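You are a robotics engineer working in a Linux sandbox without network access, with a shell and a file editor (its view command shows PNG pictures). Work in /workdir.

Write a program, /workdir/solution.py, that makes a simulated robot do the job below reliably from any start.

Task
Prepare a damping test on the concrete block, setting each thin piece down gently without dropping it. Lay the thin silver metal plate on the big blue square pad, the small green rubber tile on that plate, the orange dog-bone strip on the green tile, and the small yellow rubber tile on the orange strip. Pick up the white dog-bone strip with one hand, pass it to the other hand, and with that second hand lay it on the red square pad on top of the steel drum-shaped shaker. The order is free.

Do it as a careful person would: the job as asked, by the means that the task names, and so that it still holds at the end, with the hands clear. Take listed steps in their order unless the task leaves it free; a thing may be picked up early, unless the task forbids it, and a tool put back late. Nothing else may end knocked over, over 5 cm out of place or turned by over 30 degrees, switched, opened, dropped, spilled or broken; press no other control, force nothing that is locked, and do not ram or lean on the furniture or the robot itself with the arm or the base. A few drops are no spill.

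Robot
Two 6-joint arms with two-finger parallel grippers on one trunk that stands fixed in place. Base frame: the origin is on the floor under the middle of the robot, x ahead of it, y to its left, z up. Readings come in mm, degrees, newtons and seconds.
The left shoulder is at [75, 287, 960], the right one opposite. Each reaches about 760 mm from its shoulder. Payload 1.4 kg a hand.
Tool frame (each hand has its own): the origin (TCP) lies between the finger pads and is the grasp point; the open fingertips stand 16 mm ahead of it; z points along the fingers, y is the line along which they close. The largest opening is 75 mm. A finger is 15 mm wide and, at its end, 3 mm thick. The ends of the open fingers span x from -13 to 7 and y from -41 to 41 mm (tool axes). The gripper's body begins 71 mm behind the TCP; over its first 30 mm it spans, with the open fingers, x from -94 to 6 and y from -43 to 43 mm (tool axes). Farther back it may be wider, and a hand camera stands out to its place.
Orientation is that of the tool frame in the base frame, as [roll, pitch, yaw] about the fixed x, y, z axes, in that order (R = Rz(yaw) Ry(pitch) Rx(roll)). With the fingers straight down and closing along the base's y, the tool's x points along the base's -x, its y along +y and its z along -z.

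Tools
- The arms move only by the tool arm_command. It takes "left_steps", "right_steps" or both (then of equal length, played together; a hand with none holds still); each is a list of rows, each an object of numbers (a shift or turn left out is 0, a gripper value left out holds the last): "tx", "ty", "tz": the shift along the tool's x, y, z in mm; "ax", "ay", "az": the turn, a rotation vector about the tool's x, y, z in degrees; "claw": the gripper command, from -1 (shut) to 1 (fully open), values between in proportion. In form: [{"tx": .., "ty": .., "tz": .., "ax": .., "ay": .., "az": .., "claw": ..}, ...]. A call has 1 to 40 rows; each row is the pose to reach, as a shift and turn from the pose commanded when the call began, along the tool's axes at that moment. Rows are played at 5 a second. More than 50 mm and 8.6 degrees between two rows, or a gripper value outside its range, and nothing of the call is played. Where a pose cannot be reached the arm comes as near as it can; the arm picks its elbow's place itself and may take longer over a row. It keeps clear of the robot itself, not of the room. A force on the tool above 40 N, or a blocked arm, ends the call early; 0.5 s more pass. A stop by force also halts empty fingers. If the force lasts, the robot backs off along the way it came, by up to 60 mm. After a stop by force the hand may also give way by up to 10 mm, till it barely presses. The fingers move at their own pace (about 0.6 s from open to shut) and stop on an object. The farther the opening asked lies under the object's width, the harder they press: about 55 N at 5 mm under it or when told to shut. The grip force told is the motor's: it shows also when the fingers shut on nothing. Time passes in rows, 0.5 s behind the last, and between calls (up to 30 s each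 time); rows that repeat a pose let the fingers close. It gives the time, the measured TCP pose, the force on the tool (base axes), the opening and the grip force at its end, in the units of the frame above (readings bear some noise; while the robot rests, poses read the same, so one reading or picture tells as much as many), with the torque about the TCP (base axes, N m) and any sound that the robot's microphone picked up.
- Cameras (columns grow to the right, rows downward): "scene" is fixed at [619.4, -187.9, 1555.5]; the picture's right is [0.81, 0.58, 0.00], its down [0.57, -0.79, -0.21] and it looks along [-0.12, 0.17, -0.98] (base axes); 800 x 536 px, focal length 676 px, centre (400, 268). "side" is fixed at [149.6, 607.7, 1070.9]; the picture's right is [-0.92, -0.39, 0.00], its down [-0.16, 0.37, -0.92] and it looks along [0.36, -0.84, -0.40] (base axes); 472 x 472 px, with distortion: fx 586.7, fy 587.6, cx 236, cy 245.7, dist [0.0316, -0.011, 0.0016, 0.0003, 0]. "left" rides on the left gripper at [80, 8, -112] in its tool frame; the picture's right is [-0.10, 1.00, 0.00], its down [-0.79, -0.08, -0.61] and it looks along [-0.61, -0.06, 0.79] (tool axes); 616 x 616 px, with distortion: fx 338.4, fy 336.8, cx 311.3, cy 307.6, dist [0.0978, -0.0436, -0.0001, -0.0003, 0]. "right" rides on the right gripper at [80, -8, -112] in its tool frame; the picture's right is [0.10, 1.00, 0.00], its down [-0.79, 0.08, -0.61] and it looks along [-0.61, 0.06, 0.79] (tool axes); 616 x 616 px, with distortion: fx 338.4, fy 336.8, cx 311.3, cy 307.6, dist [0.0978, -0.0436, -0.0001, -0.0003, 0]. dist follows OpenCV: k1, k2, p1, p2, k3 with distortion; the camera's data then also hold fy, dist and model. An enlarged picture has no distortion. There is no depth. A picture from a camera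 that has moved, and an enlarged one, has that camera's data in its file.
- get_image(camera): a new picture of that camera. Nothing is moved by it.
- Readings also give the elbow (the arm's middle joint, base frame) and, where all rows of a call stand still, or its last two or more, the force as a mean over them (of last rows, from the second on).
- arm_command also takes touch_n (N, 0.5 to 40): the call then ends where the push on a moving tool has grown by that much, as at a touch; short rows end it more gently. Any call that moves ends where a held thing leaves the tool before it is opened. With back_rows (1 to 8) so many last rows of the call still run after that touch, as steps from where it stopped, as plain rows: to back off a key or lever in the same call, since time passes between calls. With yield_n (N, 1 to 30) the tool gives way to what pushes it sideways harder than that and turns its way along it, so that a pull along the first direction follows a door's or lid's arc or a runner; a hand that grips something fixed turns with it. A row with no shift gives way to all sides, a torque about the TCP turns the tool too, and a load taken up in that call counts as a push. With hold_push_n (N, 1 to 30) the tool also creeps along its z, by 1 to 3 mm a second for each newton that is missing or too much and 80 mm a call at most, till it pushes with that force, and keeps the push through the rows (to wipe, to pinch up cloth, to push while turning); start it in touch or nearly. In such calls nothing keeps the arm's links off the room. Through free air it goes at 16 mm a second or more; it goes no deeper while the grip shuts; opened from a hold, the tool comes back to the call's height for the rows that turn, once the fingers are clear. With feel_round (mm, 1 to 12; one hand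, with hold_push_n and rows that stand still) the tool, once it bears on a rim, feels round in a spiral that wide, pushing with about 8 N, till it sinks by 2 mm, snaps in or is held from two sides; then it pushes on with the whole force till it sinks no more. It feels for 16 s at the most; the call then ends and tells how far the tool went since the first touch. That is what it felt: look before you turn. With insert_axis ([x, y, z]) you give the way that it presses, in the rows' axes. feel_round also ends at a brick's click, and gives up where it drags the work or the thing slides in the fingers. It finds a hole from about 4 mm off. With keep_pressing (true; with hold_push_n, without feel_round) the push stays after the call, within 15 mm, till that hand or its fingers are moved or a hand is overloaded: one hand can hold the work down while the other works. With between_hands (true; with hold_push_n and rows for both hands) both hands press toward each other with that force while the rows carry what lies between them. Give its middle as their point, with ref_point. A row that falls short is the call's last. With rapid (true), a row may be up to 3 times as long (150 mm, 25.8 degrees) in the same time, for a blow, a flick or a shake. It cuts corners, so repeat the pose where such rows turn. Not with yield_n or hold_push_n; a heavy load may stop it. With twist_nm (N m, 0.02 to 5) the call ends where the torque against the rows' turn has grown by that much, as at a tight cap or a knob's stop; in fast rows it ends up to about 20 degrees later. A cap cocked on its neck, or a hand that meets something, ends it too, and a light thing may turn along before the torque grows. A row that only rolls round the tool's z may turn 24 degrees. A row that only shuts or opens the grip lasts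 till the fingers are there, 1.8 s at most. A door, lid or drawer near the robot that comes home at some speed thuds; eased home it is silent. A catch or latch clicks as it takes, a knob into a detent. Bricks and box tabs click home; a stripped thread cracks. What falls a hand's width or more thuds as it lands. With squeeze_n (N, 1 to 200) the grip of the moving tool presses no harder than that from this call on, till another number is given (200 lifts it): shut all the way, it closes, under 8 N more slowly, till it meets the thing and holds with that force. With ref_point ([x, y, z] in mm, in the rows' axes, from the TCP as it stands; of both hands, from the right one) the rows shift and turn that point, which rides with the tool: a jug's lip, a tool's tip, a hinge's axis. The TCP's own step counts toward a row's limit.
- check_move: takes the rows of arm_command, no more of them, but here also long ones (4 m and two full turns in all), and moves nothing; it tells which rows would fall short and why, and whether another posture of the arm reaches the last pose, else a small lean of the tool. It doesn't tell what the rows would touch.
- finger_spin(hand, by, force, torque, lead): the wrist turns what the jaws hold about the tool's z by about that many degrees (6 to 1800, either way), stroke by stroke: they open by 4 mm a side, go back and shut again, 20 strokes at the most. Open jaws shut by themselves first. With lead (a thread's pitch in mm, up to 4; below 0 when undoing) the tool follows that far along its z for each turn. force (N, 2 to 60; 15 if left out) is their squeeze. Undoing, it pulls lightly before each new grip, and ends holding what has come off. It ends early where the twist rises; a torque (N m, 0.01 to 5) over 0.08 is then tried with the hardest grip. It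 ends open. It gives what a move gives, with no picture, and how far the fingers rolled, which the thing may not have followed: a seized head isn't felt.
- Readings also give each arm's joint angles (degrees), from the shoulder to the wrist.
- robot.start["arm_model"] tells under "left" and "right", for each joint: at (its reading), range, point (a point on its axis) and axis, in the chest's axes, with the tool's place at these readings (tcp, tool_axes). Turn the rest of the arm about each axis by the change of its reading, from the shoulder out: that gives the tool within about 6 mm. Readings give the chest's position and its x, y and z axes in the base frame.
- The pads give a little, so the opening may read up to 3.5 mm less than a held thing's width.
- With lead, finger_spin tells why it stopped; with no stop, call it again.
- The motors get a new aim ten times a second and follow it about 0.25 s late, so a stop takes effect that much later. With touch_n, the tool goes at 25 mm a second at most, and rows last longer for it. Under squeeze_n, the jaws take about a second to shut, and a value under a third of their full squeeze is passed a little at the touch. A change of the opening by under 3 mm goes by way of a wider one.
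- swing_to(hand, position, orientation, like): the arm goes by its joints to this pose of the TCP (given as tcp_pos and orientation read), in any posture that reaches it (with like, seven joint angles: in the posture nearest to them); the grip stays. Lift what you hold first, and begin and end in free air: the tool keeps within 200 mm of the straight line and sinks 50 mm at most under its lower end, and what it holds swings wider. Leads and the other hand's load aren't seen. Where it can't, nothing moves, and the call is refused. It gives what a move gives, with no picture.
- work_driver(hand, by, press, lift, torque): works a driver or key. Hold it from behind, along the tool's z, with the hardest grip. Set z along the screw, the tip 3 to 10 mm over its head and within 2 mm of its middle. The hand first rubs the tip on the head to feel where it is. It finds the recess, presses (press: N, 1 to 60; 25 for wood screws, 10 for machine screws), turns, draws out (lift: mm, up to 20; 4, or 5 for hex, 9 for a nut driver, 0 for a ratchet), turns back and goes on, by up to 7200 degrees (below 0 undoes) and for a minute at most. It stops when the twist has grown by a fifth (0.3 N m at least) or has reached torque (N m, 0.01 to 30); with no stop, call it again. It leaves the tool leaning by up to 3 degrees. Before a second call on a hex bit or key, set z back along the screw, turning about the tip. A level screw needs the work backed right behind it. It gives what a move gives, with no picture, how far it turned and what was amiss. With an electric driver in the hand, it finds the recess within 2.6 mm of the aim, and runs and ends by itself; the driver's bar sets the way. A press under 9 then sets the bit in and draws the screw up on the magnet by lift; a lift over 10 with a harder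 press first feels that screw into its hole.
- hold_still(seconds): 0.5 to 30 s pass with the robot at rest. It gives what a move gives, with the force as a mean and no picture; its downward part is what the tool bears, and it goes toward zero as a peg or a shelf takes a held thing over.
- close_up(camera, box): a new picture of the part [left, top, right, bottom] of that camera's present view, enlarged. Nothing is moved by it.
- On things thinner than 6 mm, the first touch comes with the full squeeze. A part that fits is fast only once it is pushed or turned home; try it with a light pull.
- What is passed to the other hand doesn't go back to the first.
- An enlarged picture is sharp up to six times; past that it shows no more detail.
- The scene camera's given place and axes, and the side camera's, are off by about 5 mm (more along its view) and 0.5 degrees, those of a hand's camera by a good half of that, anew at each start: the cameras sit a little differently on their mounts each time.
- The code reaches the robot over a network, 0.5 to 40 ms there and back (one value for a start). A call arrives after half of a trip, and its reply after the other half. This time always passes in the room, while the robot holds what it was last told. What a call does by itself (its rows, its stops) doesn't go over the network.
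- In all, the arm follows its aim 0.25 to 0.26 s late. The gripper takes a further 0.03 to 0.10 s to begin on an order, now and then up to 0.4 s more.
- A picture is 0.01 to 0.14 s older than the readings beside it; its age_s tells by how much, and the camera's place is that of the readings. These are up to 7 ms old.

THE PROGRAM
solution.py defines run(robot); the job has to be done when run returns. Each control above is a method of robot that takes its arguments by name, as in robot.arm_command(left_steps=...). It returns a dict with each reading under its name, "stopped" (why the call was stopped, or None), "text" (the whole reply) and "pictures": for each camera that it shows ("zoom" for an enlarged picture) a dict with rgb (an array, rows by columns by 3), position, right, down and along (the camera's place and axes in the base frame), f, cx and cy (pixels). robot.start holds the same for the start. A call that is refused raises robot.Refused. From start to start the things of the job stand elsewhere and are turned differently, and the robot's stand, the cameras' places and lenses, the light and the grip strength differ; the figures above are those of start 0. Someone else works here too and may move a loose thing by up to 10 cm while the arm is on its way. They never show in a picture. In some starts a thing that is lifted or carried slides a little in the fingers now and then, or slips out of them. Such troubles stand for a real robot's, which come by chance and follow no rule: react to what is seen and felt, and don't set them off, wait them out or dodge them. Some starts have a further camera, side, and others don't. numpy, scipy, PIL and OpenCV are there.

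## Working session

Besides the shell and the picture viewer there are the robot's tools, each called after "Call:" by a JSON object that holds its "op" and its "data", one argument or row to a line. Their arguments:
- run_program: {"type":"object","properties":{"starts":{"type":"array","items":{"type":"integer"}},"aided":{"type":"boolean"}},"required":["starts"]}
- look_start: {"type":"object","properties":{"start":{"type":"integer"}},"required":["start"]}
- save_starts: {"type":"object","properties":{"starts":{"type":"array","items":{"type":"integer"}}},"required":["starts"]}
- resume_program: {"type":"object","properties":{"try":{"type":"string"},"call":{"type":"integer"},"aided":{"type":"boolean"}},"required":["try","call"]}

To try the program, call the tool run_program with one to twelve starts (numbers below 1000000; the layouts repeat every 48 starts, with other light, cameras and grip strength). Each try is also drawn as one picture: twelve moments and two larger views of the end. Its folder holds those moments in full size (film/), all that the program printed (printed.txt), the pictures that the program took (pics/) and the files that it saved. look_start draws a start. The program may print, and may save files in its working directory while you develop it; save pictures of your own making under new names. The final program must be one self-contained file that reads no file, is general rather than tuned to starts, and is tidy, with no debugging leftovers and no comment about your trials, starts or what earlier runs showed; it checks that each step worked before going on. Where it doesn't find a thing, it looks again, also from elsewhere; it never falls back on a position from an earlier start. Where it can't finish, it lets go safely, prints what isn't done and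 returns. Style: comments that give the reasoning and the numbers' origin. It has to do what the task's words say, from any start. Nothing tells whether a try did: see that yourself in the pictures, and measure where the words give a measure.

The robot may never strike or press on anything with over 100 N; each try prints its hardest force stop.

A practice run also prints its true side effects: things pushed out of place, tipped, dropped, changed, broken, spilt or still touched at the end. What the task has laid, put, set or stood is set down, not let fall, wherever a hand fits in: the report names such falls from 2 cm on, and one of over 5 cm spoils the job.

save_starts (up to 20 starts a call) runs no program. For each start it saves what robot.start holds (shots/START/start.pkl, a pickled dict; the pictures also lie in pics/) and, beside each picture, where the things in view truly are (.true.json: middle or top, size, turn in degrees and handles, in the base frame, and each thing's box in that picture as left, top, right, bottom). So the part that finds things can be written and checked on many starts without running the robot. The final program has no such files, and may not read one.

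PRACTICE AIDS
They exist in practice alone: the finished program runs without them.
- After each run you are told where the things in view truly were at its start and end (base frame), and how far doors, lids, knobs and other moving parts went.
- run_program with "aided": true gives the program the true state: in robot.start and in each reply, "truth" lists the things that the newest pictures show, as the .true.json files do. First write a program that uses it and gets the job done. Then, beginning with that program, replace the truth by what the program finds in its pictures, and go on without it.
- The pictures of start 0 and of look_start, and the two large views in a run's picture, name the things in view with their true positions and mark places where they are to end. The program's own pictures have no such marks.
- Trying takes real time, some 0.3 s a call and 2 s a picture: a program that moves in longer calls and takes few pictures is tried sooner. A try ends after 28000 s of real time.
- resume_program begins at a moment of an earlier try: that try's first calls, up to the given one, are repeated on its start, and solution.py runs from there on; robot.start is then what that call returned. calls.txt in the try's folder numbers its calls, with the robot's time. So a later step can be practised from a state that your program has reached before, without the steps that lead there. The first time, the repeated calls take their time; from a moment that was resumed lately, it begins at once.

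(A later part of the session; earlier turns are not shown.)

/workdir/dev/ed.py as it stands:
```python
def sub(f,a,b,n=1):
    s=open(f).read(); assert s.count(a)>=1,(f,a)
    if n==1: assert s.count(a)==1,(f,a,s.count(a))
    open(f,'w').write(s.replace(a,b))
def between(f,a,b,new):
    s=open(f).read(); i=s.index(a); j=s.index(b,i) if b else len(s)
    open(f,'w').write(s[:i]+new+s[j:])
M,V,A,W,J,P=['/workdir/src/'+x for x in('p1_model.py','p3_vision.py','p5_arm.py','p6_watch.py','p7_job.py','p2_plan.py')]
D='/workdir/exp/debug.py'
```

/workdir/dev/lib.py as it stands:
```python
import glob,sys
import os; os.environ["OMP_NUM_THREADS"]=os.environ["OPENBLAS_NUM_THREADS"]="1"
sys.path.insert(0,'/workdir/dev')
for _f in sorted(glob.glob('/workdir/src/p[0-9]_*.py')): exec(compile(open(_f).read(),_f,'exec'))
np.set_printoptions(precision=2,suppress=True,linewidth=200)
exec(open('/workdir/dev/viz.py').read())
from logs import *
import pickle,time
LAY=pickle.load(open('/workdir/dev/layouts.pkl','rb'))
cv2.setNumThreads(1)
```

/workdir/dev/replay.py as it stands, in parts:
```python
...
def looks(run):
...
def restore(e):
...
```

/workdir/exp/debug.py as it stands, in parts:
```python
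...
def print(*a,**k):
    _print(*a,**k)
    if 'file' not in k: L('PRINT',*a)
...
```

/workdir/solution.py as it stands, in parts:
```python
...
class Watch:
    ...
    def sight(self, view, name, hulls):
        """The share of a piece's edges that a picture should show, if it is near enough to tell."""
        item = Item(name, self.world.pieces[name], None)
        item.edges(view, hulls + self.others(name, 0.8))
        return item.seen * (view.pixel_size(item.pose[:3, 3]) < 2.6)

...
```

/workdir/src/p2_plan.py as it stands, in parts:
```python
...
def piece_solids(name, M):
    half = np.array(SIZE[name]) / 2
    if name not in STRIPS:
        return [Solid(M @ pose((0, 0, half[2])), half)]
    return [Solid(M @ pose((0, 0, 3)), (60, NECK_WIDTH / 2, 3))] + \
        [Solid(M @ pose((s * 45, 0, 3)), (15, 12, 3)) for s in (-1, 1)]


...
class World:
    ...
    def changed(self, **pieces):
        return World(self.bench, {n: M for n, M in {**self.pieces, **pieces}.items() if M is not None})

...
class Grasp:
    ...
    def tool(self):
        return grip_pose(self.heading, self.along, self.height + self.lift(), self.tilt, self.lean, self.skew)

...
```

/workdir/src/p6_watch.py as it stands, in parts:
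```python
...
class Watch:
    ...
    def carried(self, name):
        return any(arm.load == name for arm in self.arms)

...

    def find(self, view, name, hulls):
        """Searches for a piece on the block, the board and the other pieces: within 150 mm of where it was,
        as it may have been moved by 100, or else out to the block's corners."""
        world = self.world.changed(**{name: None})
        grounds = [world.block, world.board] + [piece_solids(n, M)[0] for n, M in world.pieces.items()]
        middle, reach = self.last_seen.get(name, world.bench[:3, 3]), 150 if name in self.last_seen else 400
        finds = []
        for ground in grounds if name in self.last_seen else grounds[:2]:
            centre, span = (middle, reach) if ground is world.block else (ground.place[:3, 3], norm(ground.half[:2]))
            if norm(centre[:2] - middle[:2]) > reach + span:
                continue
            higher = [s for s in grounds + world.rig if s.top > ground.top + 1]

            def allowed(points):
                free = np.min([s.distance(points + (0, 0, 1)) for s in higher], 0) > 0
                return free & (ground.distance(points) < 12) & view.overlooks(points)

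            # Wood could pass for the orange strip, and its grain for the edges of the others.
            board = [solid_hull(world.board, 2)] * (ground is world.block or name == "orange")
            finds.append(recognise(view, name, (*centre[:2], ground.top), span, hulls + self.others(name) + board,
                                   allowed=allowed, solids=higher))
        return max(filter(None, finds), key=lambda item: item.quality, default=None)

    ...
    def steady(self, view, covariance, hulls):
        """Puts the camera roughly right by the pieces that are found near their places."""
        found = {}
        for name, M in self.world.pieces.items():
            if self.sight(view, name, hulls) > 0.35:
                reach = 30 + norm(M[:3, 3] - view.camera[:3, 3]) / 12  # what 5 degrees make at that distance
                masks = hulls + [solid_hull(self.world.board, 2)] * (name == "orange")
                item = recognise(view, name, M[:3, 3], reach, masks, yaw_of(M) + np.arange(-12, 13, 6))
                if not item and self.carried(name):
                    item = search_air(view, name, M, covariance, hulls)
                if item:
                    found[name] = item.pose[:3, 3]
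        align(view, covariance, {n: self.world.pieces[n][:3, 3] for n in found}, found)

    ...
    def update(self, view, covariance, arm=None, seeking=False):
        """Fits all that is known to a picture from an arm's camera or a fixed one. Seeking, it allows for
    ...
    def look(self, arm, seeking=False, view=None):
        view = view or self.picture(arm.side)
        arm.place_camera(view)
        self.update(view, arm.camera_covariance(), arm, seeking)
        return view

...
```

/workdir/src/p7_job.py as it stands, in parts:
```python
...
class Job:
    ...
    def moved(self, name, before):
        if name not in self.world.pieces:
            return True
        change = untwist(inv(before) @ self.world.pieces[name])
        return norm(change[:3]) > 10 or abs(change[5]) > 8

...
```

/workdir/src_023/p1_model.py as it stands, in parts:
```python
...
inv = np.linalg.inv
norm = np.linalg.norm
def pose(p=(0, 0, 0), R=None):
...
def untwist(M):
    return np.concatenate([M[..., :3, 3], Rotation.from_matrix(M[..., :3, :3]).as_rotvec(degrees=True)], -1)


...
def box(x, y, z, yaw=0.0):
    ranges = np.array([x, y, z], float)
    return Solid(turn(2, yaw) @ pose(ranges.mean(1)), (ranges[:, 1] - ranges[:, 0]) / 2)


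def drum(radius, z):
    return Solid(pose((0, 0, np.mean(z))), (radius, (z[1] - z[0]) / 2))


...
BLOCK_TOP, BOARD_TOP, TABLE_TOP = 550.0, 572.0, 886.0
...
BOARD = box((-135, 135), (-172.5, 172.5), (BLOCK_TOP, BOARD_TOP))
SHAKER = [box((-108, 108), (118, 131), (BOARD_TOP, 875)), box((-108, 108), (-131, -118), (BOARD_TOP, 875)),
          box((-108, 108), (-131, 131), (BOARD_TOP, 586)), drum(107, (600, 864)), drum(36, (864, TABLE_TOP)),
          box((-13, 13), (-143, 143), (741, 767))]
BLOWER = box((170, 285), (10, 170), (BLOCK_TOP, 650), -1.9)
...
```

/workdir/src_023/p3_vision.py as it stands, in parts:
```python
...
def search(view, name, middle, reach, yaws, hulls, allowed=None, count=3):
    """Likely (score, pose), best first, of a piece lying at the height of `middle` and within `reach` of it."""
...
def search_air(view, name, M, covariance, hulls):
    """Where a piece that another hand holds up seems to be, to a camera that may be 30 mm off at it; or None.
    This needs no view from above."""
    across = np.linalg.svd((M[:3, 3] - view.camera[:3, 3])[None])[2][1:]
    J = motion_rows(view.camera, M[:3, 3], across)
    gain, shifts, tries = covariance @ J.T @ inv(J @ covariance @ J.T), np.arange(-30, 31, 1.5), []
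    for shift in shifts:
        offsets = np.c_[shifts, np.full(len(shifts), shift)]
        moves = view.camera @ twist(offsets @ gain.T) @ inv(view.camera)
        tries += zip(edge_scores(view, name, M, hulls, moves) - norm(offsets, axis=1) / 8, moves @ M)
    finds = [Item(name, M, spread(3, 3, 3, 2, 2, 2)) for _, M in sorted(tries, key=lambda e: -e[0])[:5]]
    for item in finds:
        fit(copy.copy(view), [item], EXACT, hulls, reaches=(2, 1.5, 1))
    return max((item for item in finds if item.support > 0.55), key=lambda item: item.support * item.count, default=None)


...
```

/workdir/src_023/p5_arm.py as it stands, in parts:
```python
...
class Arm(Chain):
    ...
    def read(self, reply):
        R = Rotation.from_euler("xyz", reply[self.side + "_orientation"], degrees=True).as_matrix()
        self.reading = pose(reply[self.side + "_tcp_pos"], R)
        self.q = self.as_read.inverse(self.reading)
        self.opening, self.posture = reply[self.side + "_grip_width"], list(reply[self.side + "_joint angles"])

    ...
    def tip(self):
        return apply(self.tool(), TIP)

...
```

View /tmp/m.png

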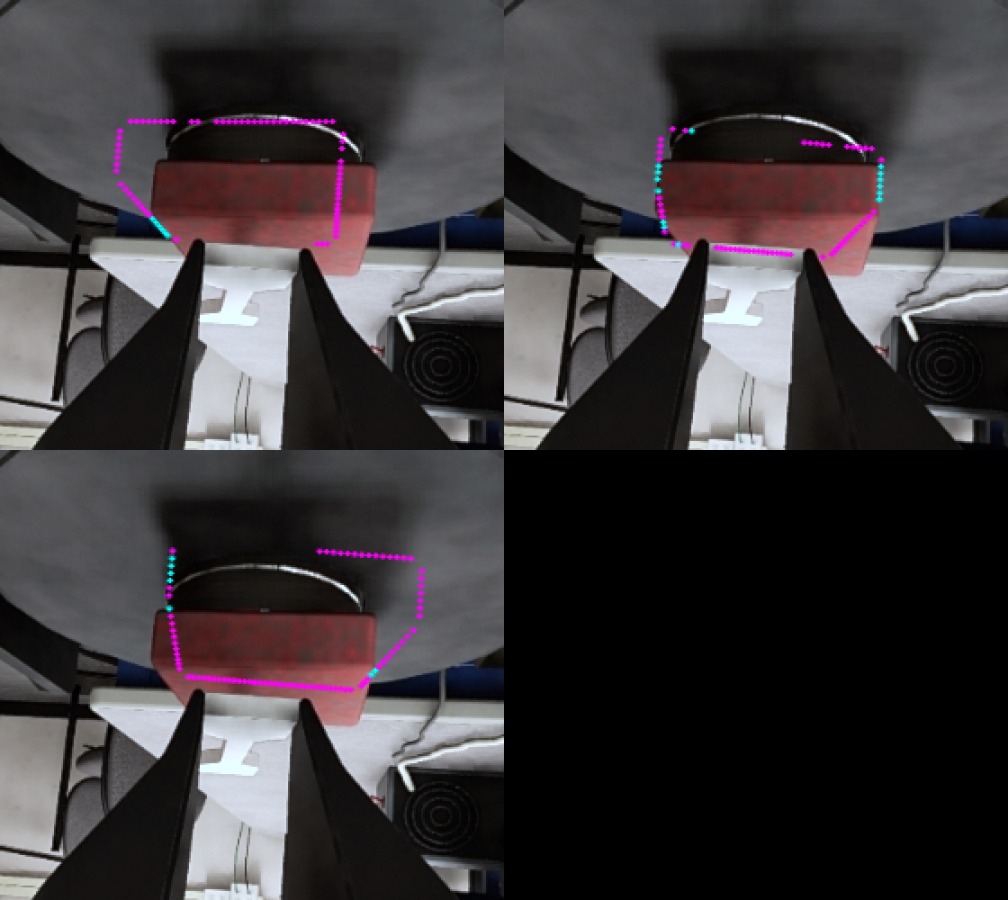

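```bash
cd /workdir && python3 - <<'E'
import glob,re,numpy as np
rows=[]
for f in sorted(glob.glob('runs/0[12]*_start*/trace.txt')):
    if f[5:8]<'012': continue
    L=open(f).read().split('\n')
    for i,l in enumerate(L):
        if '== lay white' in l:
            for m in L[i+1:i+8]:
                k=re.search(r'look(\d+)S [lr] (.*?) ?tip.*? d\[(.*?)\]',m)
                if k:
                    d=np.array([float(x) for x in k[3].split()]); r=re.search(r're([\d.]+)/([\d.]+)',k[2])
                    rows.append((np.linalg.norm(d[:3]),f.split('/')[1],k[1],d[:3],r and r[0])); break
            break
print(len(rows),np.percentile([r[0] for r in rows],[25,50,75,90,100]))
for r in sorted(rows,key=lambda r:-r[0])[:8]: print(r)
print([r[1:] for r in rows if not r[4] or float(r[4][2:5])<0.7])
E
grep -l "slipped" runs/01[2-9]*/trace.txt runs/02[27-9]*/trace.txt | while read f; do echo $f; grep -B4 -m1 "slipped" $f | cut -c1-170; done
```

```text
79 [ 3.29467304  4.94368284  6.94764344  8.19475043 10.56409012]
(np.float64(10.564090116995406), '028_start123', '14', array([-3.4, 10. , -0.2]), 're0.9/0.7')
(np.float64(10.00649788887201), '016_start40', '12', array([2.4, 9.1, 3.4]), 're0.8/0.7')
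(np.float64(9.622369770487934), '022_start106', '13', array([ 9.3,  2.1, -1.3]), 're0.9/0.5')
(np.float64(9.095603333479314), '013_start6', '12', array([-2.3,  8.8,  0. ]), 're0.9/0.9')
(np.float64(8.838551917593742), '016_start46', '12', array([-1.6,  3.4,  8. ]), 're1.0/0.7')
(np.float64(8.57146428563988), '017_start46', '12', array([0.7, 3.7, 7.7]), 're0.9/0.7')
(np.float64(8.558621384311845), '013_start15', '12', array([ 2.1,  8. , -2.2]), 're1.0/0.8')
(np.float64(8.374365647617735), '012_start10', '12', array([ 4.9,  1.6, -6.6]), 're0.9/0.3')
[('028_start138', '13', array([-0., -0., -0.]), None)]
```

```bash
cd /workdir && grep -h "PRINT Setback" runs/01[2-7]*/trace.txt runs/022*/trace.txt | sed 's/.*PRINT//' | cut -c1-90 | sort | uniq -c | sort -rn | head -20; cd dev && python3 - <<'E'
from ed import *
sub(W,'''                if not item and self.carried(name):
''','''                if not item and M[2, 3] > BOARD_TOP and name in ("red", "white"):  # these are seen from the side
''')
between(W,'    def find(self, view, name, hulls):','            centre, span =','''    def find(self, view, name, hulls):
        """Searches for a piece on all that could bear it: within 150 mm of where it was, as it may have been
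        moved by 100, or else out to the block's corners."""
        world = self.world.changed(**{name: None})
        surfaces = [world.block, world.board] + [piece_solids(n, M)[0] for n, M in world.pieces.items()]
        grounds = [TABLE.moved(world.bench)] if name == "red" else surfaces if name in self.last_seen else surfaces[:2]
        middle, reach = self.last_seen.get(name, world.bench[:3, 3]), 150 if name in self.last_seen else 400
        finds = []
        for ground in grounds:
''')
sub(W,'higher = [s for s in grounds + world.rig','higher = [s for s in surfaces + world.rig')
sub(M,'''SHAKER = [''','''TABLE = drum(36, (864, TABLE_TOP))
SHAKER = [''')
sub(M,'''drum(107, (600, 864)), drum(36, (864, TABLE_TOP)),
          box((-13, 13), (-143, 143), (741, 767))]''','''box((-13, 13), (-143, 143), (741, 767)),
          drum(107, (600, 864)), TABLE]''')
sub(V,'''    """Where a piece that another hand holds up seems to be, to a camera that may be 30 mm off at it; or None.
    This needs no view from above."""''','''    """Where a piece seems to be, to a camera that may be 30 mm off at it in any direction; or None.
    This needs no view from above."""''')
E
cat > t_red2.py <<'E'
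from replay import *
import re
rng=np.random.default_rng(int(sys.argv[1])); old=search_air; out=[]
files=[f for f in sorted(glob.glob('/workdir/runs/0[12]*_start*/trace.txt')) if f[14:17] in('016','017','022','028')][int(sys.argv[1])::2]
for f in files:
    L=open(f).read().split('\n'); i=next((i for i,l in enumerate(L) if '== lay white' in l),None)
    if i is None: continue
    k=int(next(re.search(r'look(\d+)S',m) for m in L[i:] if re.search(r'look(\d+)S',m))[1]); r=f.split('/')[-2]
    try: e=looks(r)[k]
    except Exception as x: continue
    res=[]
    w,arm,v=restore(e); w.update(v,e['cov'],arm,True); ref=inv(w.world.pieces['red'])@arm.tool() if 'red' in w.confirmed else None
    for t in range(2):
        d=rng.normal(size=3); d*=16/norm(d); s=''
        for fn in (lambda *a:None,old):
            w,arm,v=restore(e); w.world=w.world.changed(red=pose(d)@w.world.pieces['red'])
            import lib; lib.search_air=fn; t0=time.time()
            w.update(v,e['cov'],arm,True)
            s+=(' %.0f'%norm(untwist(inv(ref)@inv(w.world.pieces['red'])@arm.tool())[:3]) if ref is not None else ' ?') if 'red' in w.confirmed else ' X'
        res.append(s+' (%.0fs)'%(time.time()-t0))
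    print(r,ref is not None,*res,flush=True)
E
(python3 t_red2.py 0 > /tmp/a.txt 2>&1 & python3 t_red2.py 1 > /tmp/b.txt 2>&1; wait); cat /tmp/a.txt /tmp/b.txt | tail -40
```

```text
     28  Setback: the white piece is not to be seen in its place.
     23  Setback: the left arm fell short: it did not follow its rows.
     17  Setback: the plate piece is not to be seen in its place.
     16  Setback: no hand can take the white piece.
     12  Setback: row 5 steps farther than a row can; nothing moved.
      9  Setback: the green piece was not found.
      7  Setback: the left arm was stopped: stopped in row 5 (left hand): the force on the tool pa
      5  Setback: the red piece was not found.
      5  Setback: the left arm was stopped: stopped in row 6 (left hand): the force on the tool pa
      4  Setback: the yellow piece is not to be seen in its place.
      4  Setback: the yellow piece is gone from its place.
      4  Setback: the red piece is not to be seen in its place.
      3  Setback: the left arm was stopped: stopped in row 2 (left hand): the force on the tool pa
      2  Setback: the white piece did not come to rest in its place.
      2  Setback: the red piece is gone from its place.
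      2  Setback: the orange piece is gone from its place.
      2  Setback: the left arm was stopped: stopped in row 4 (left hand): the force on the tool pa
      2  Setback: the left arm was stopped: stopped in row 3 (left hand): the force on the tool pa
      2  Setback: the fingers shut to 0 mm on the plate piece.
      1  Setback: the white piece is gone from its place.
016_start38 True  2 2 (1s)  1 1 (1s)
016_start40 True  2 2 (4s)  2 2 (2s)
016_start42 True  X 1 (3s)  1 1 (1s)
016_start44 True  0 0 (4s)  1 1 (2s)
016_start46 True  20 20 (3s)  0 0 (1s)
017_start34 True  2 2 (1s)  78 2 (2s)
017_start43 True  X 2 (4s)  2 2 (4s)
017_start46 True  0 0 (2s)  2 2 (4s)
017_start56 True  2 2 (1s)  1 1 (1s)
017_start75 True  0 0 (1s)  1 1 (1s)
017_start86 True  1 1 (1s)  1 1 (1s)
022_start106 True  4 4 (2s)  1 1 (2s)
028_start120 True  76 2 (3s)  1 1 (2s)
028_start126 True  0 0 (1s)  2 2 (3s)
028_start138 True  0 1 (3s)  X X (3s)
016_start36 True  X 1 (3s)  0 0 (3s)
016_start39 True  7 7 (1s)  1 1 (3s)
016_start41 True  2 2 (1s)  1 1 (1s)
016_start43 True  8 8 (4s)  18 18 (4s)
016_start45 True  1 1 (1s)  1 1 (1s)
016_start47 True  1 1 (1s)  3 3 (1s)
017_start38 True  1 1 (1s)  1 1 (1s)
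017_start45 True  2 2 (1s)  X 4 (3s)
017_start52 True  3 3 (2s)  1 1 (2s)
017_start79 True  1 1 (2s)  0 0 (2s)
017_start91 True  X 1 (4s)  5 5 (2s)
022_start58 True  X X (3s)  15 15 (2s)
028_start123 True  0 0 (1s)  2 2 (1s)
028_start135 True  3 3 (1s)  2 2 (3s)
```

```bash
cd /workdir && ls runs | sed 's/_.*//' | sort | uniq -c | tr '\n' ' '; echo; grep -l -i -E "slipped|left the tool|leaves the tool|thud" runs/*/trace.txt runs/*/printed.txt 2>/dev/null | tr '\n' ' '; echo; python3 - <<'E'
import glob,re,numpy as np
n=0;big=[]
for f in sorted(glob.glob('runs/0[12]*_start*/trace.txt')):
    if f[5:8] not in('014','015','016','017','022','027','028'): continue
    n+=1; step=''; first=True
    for l in open(f):
        if '==' in l: step=' '.join(l.split('==')[1].split()[:2])
        if 'grip' in l: first=True
        m=re.search(r'look(\d+).*dhold\[(.*?)\]',l)
        if m:
            v=np.array([float(x) for x in m[2].split()])
            if not first and (np.linalg.norm(v[:3])>3.5 or np.linalg.norm(v[3:])>4): big.append(f'{f.split("/")[1]}:{m[1]} {step} {v}')
            first=False
print(n,len(big)); print('\n'.join(big[:40]))
E
```

```text
      1 004       1 005       1 006       4 007       2 008       1 009       1 010       4 011       4 012      12 013      12 014      12 015      12 016      12 017       1 018       1 019       1 020       8 021       2 022       6 023       6 027       5 028 
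runs/023_start100/trace.txt runs/023_start101/trace.txt runs/023_start103/trace.txt runs/023_start108/trace.txt runs/023_start111/trace.txt runs/023_start117/trace.txt runs/023_start100/printed.txt runs/023_start101/printed.txt runs/023_start103/printed.txt runs/023_start108/printed.txt runs/023_start111/printed.txt runs/023_start117/printed.txt 
61 11
016_start38:45 lay yellow [ 0.3 -3.1  2.3 -7.5  0.3 -0.7]
016_start38:46 lay yellow [-0.3 -1.6 -3.3  8.7  1.4  0.1]
016_start38:47 lay yellow [ -0.1   0.2   5.7 -17.5  -1.3  -0.9]
016_start38:48 lay yellow [-0.2  1.6 -5.2 15.7  0.1 -0.1]
016_start43:14 lay white [ 1.3  0.   6.2  0.2  6.4 -0.1]
016_start43:16 lay white [ 0.3  0.2 14.1  0.4 13.2 -0.3]
016_start46:23 lay plate [  0.1  -0.6   7.6 -28.5  -0.2  -0. ]
016_start46:24 lay plate [ 0.1  2.1 -6.9 26.8 -0.1 -0.1]
017_start79:13 lay white [-4.3 -0.7  6.   0.5 -8.2 -0.6]
022_start58:13 hand_over white [ 3.3 -0.3  5.9 -0.1 -3.6 -0.3]
028_start123:13 hand_over white [ 0.3 -0.6  3.7 -0.3 -3.9 -0.6]
```

```bash
cd /workdir && python3 - <<'E'
s=open('src/p1_model.py').read()
doc='''"""Prepares the damping test: stacks the plate, the green tile, the orange strip and the yellow tile on the
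blue pad, and passes the white strip from hand to hand onto the red pad on the shaker.

The hands lie some degrees from where they are read, and the pieces are only millimetres thick, so everything
is steered by sight. The outlines of the pieces and the fingers are fitted to each picture; that tells where
the pieces are, how a held one sits in the fingers, and how far the arm is off. Grasps and paths are planned
on a model of the arms and the rig. The job is a loop that looks at what is still undone and takes the next
step, so a piece that has been moved, or has slipped out of the hand, is simply fetched again.
"""
'''
if not s.startswith('"""'): open('src/p1_model.py','w').write(doc+s)
E
python3 dev/mk.py && awk 'length>124{print FILENAME": "FNR": "length}' solution.py; (python3 -m pyflakes solution.py 2>&1 | head); python3 - <<'E'
import ast,re
s=open('/workdir/solution.py').read(); t=ast.parse(s)
names=[n.name for n in ast.walk(t) if isinstance(n,(ast.FunctionDef,ast.ClassDef))]
for n in t.body:
    if isinstance(n,ast.Assign):
        for x in n.targets: names+=[e.id for e in ast.walk(x) if isinstance(e,ast.Name)]
print('unused',[n for n in set(names) if len(re.findall(r'\b'+n+r'\b',s))<2])
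attrs=set(re.findall(r'self\.(\w+)',s)); print('attrs once',[a for a in attrs if len(re.findall(r'\b'+a+r'\b',s))<2])
print(len(s.split('\n')))
E
sed -n '/^def plan_path/,/^def way_up/p' solution.py | head -5; python3 dev/mk.py exp/debug.py
```

```text
solution.py: 601: 125
solution.py: 653: 129
solution.py: 1549: 130
solution.py: 1675: 127
python3.13: No module named pyflakes
unused ['__missing__', 'run']
attrs once []
2063
def plan_path(world, arm, start, goal, opening, load=None, other=None):
    """Corners of a path between two tool poses, or None. It keeps 30 mm from everything where it can,
    and otherwise hardly less than its two ends do."""
    a, b = to_coordinates(arm, start), to_coordinates(arm, goal)
```

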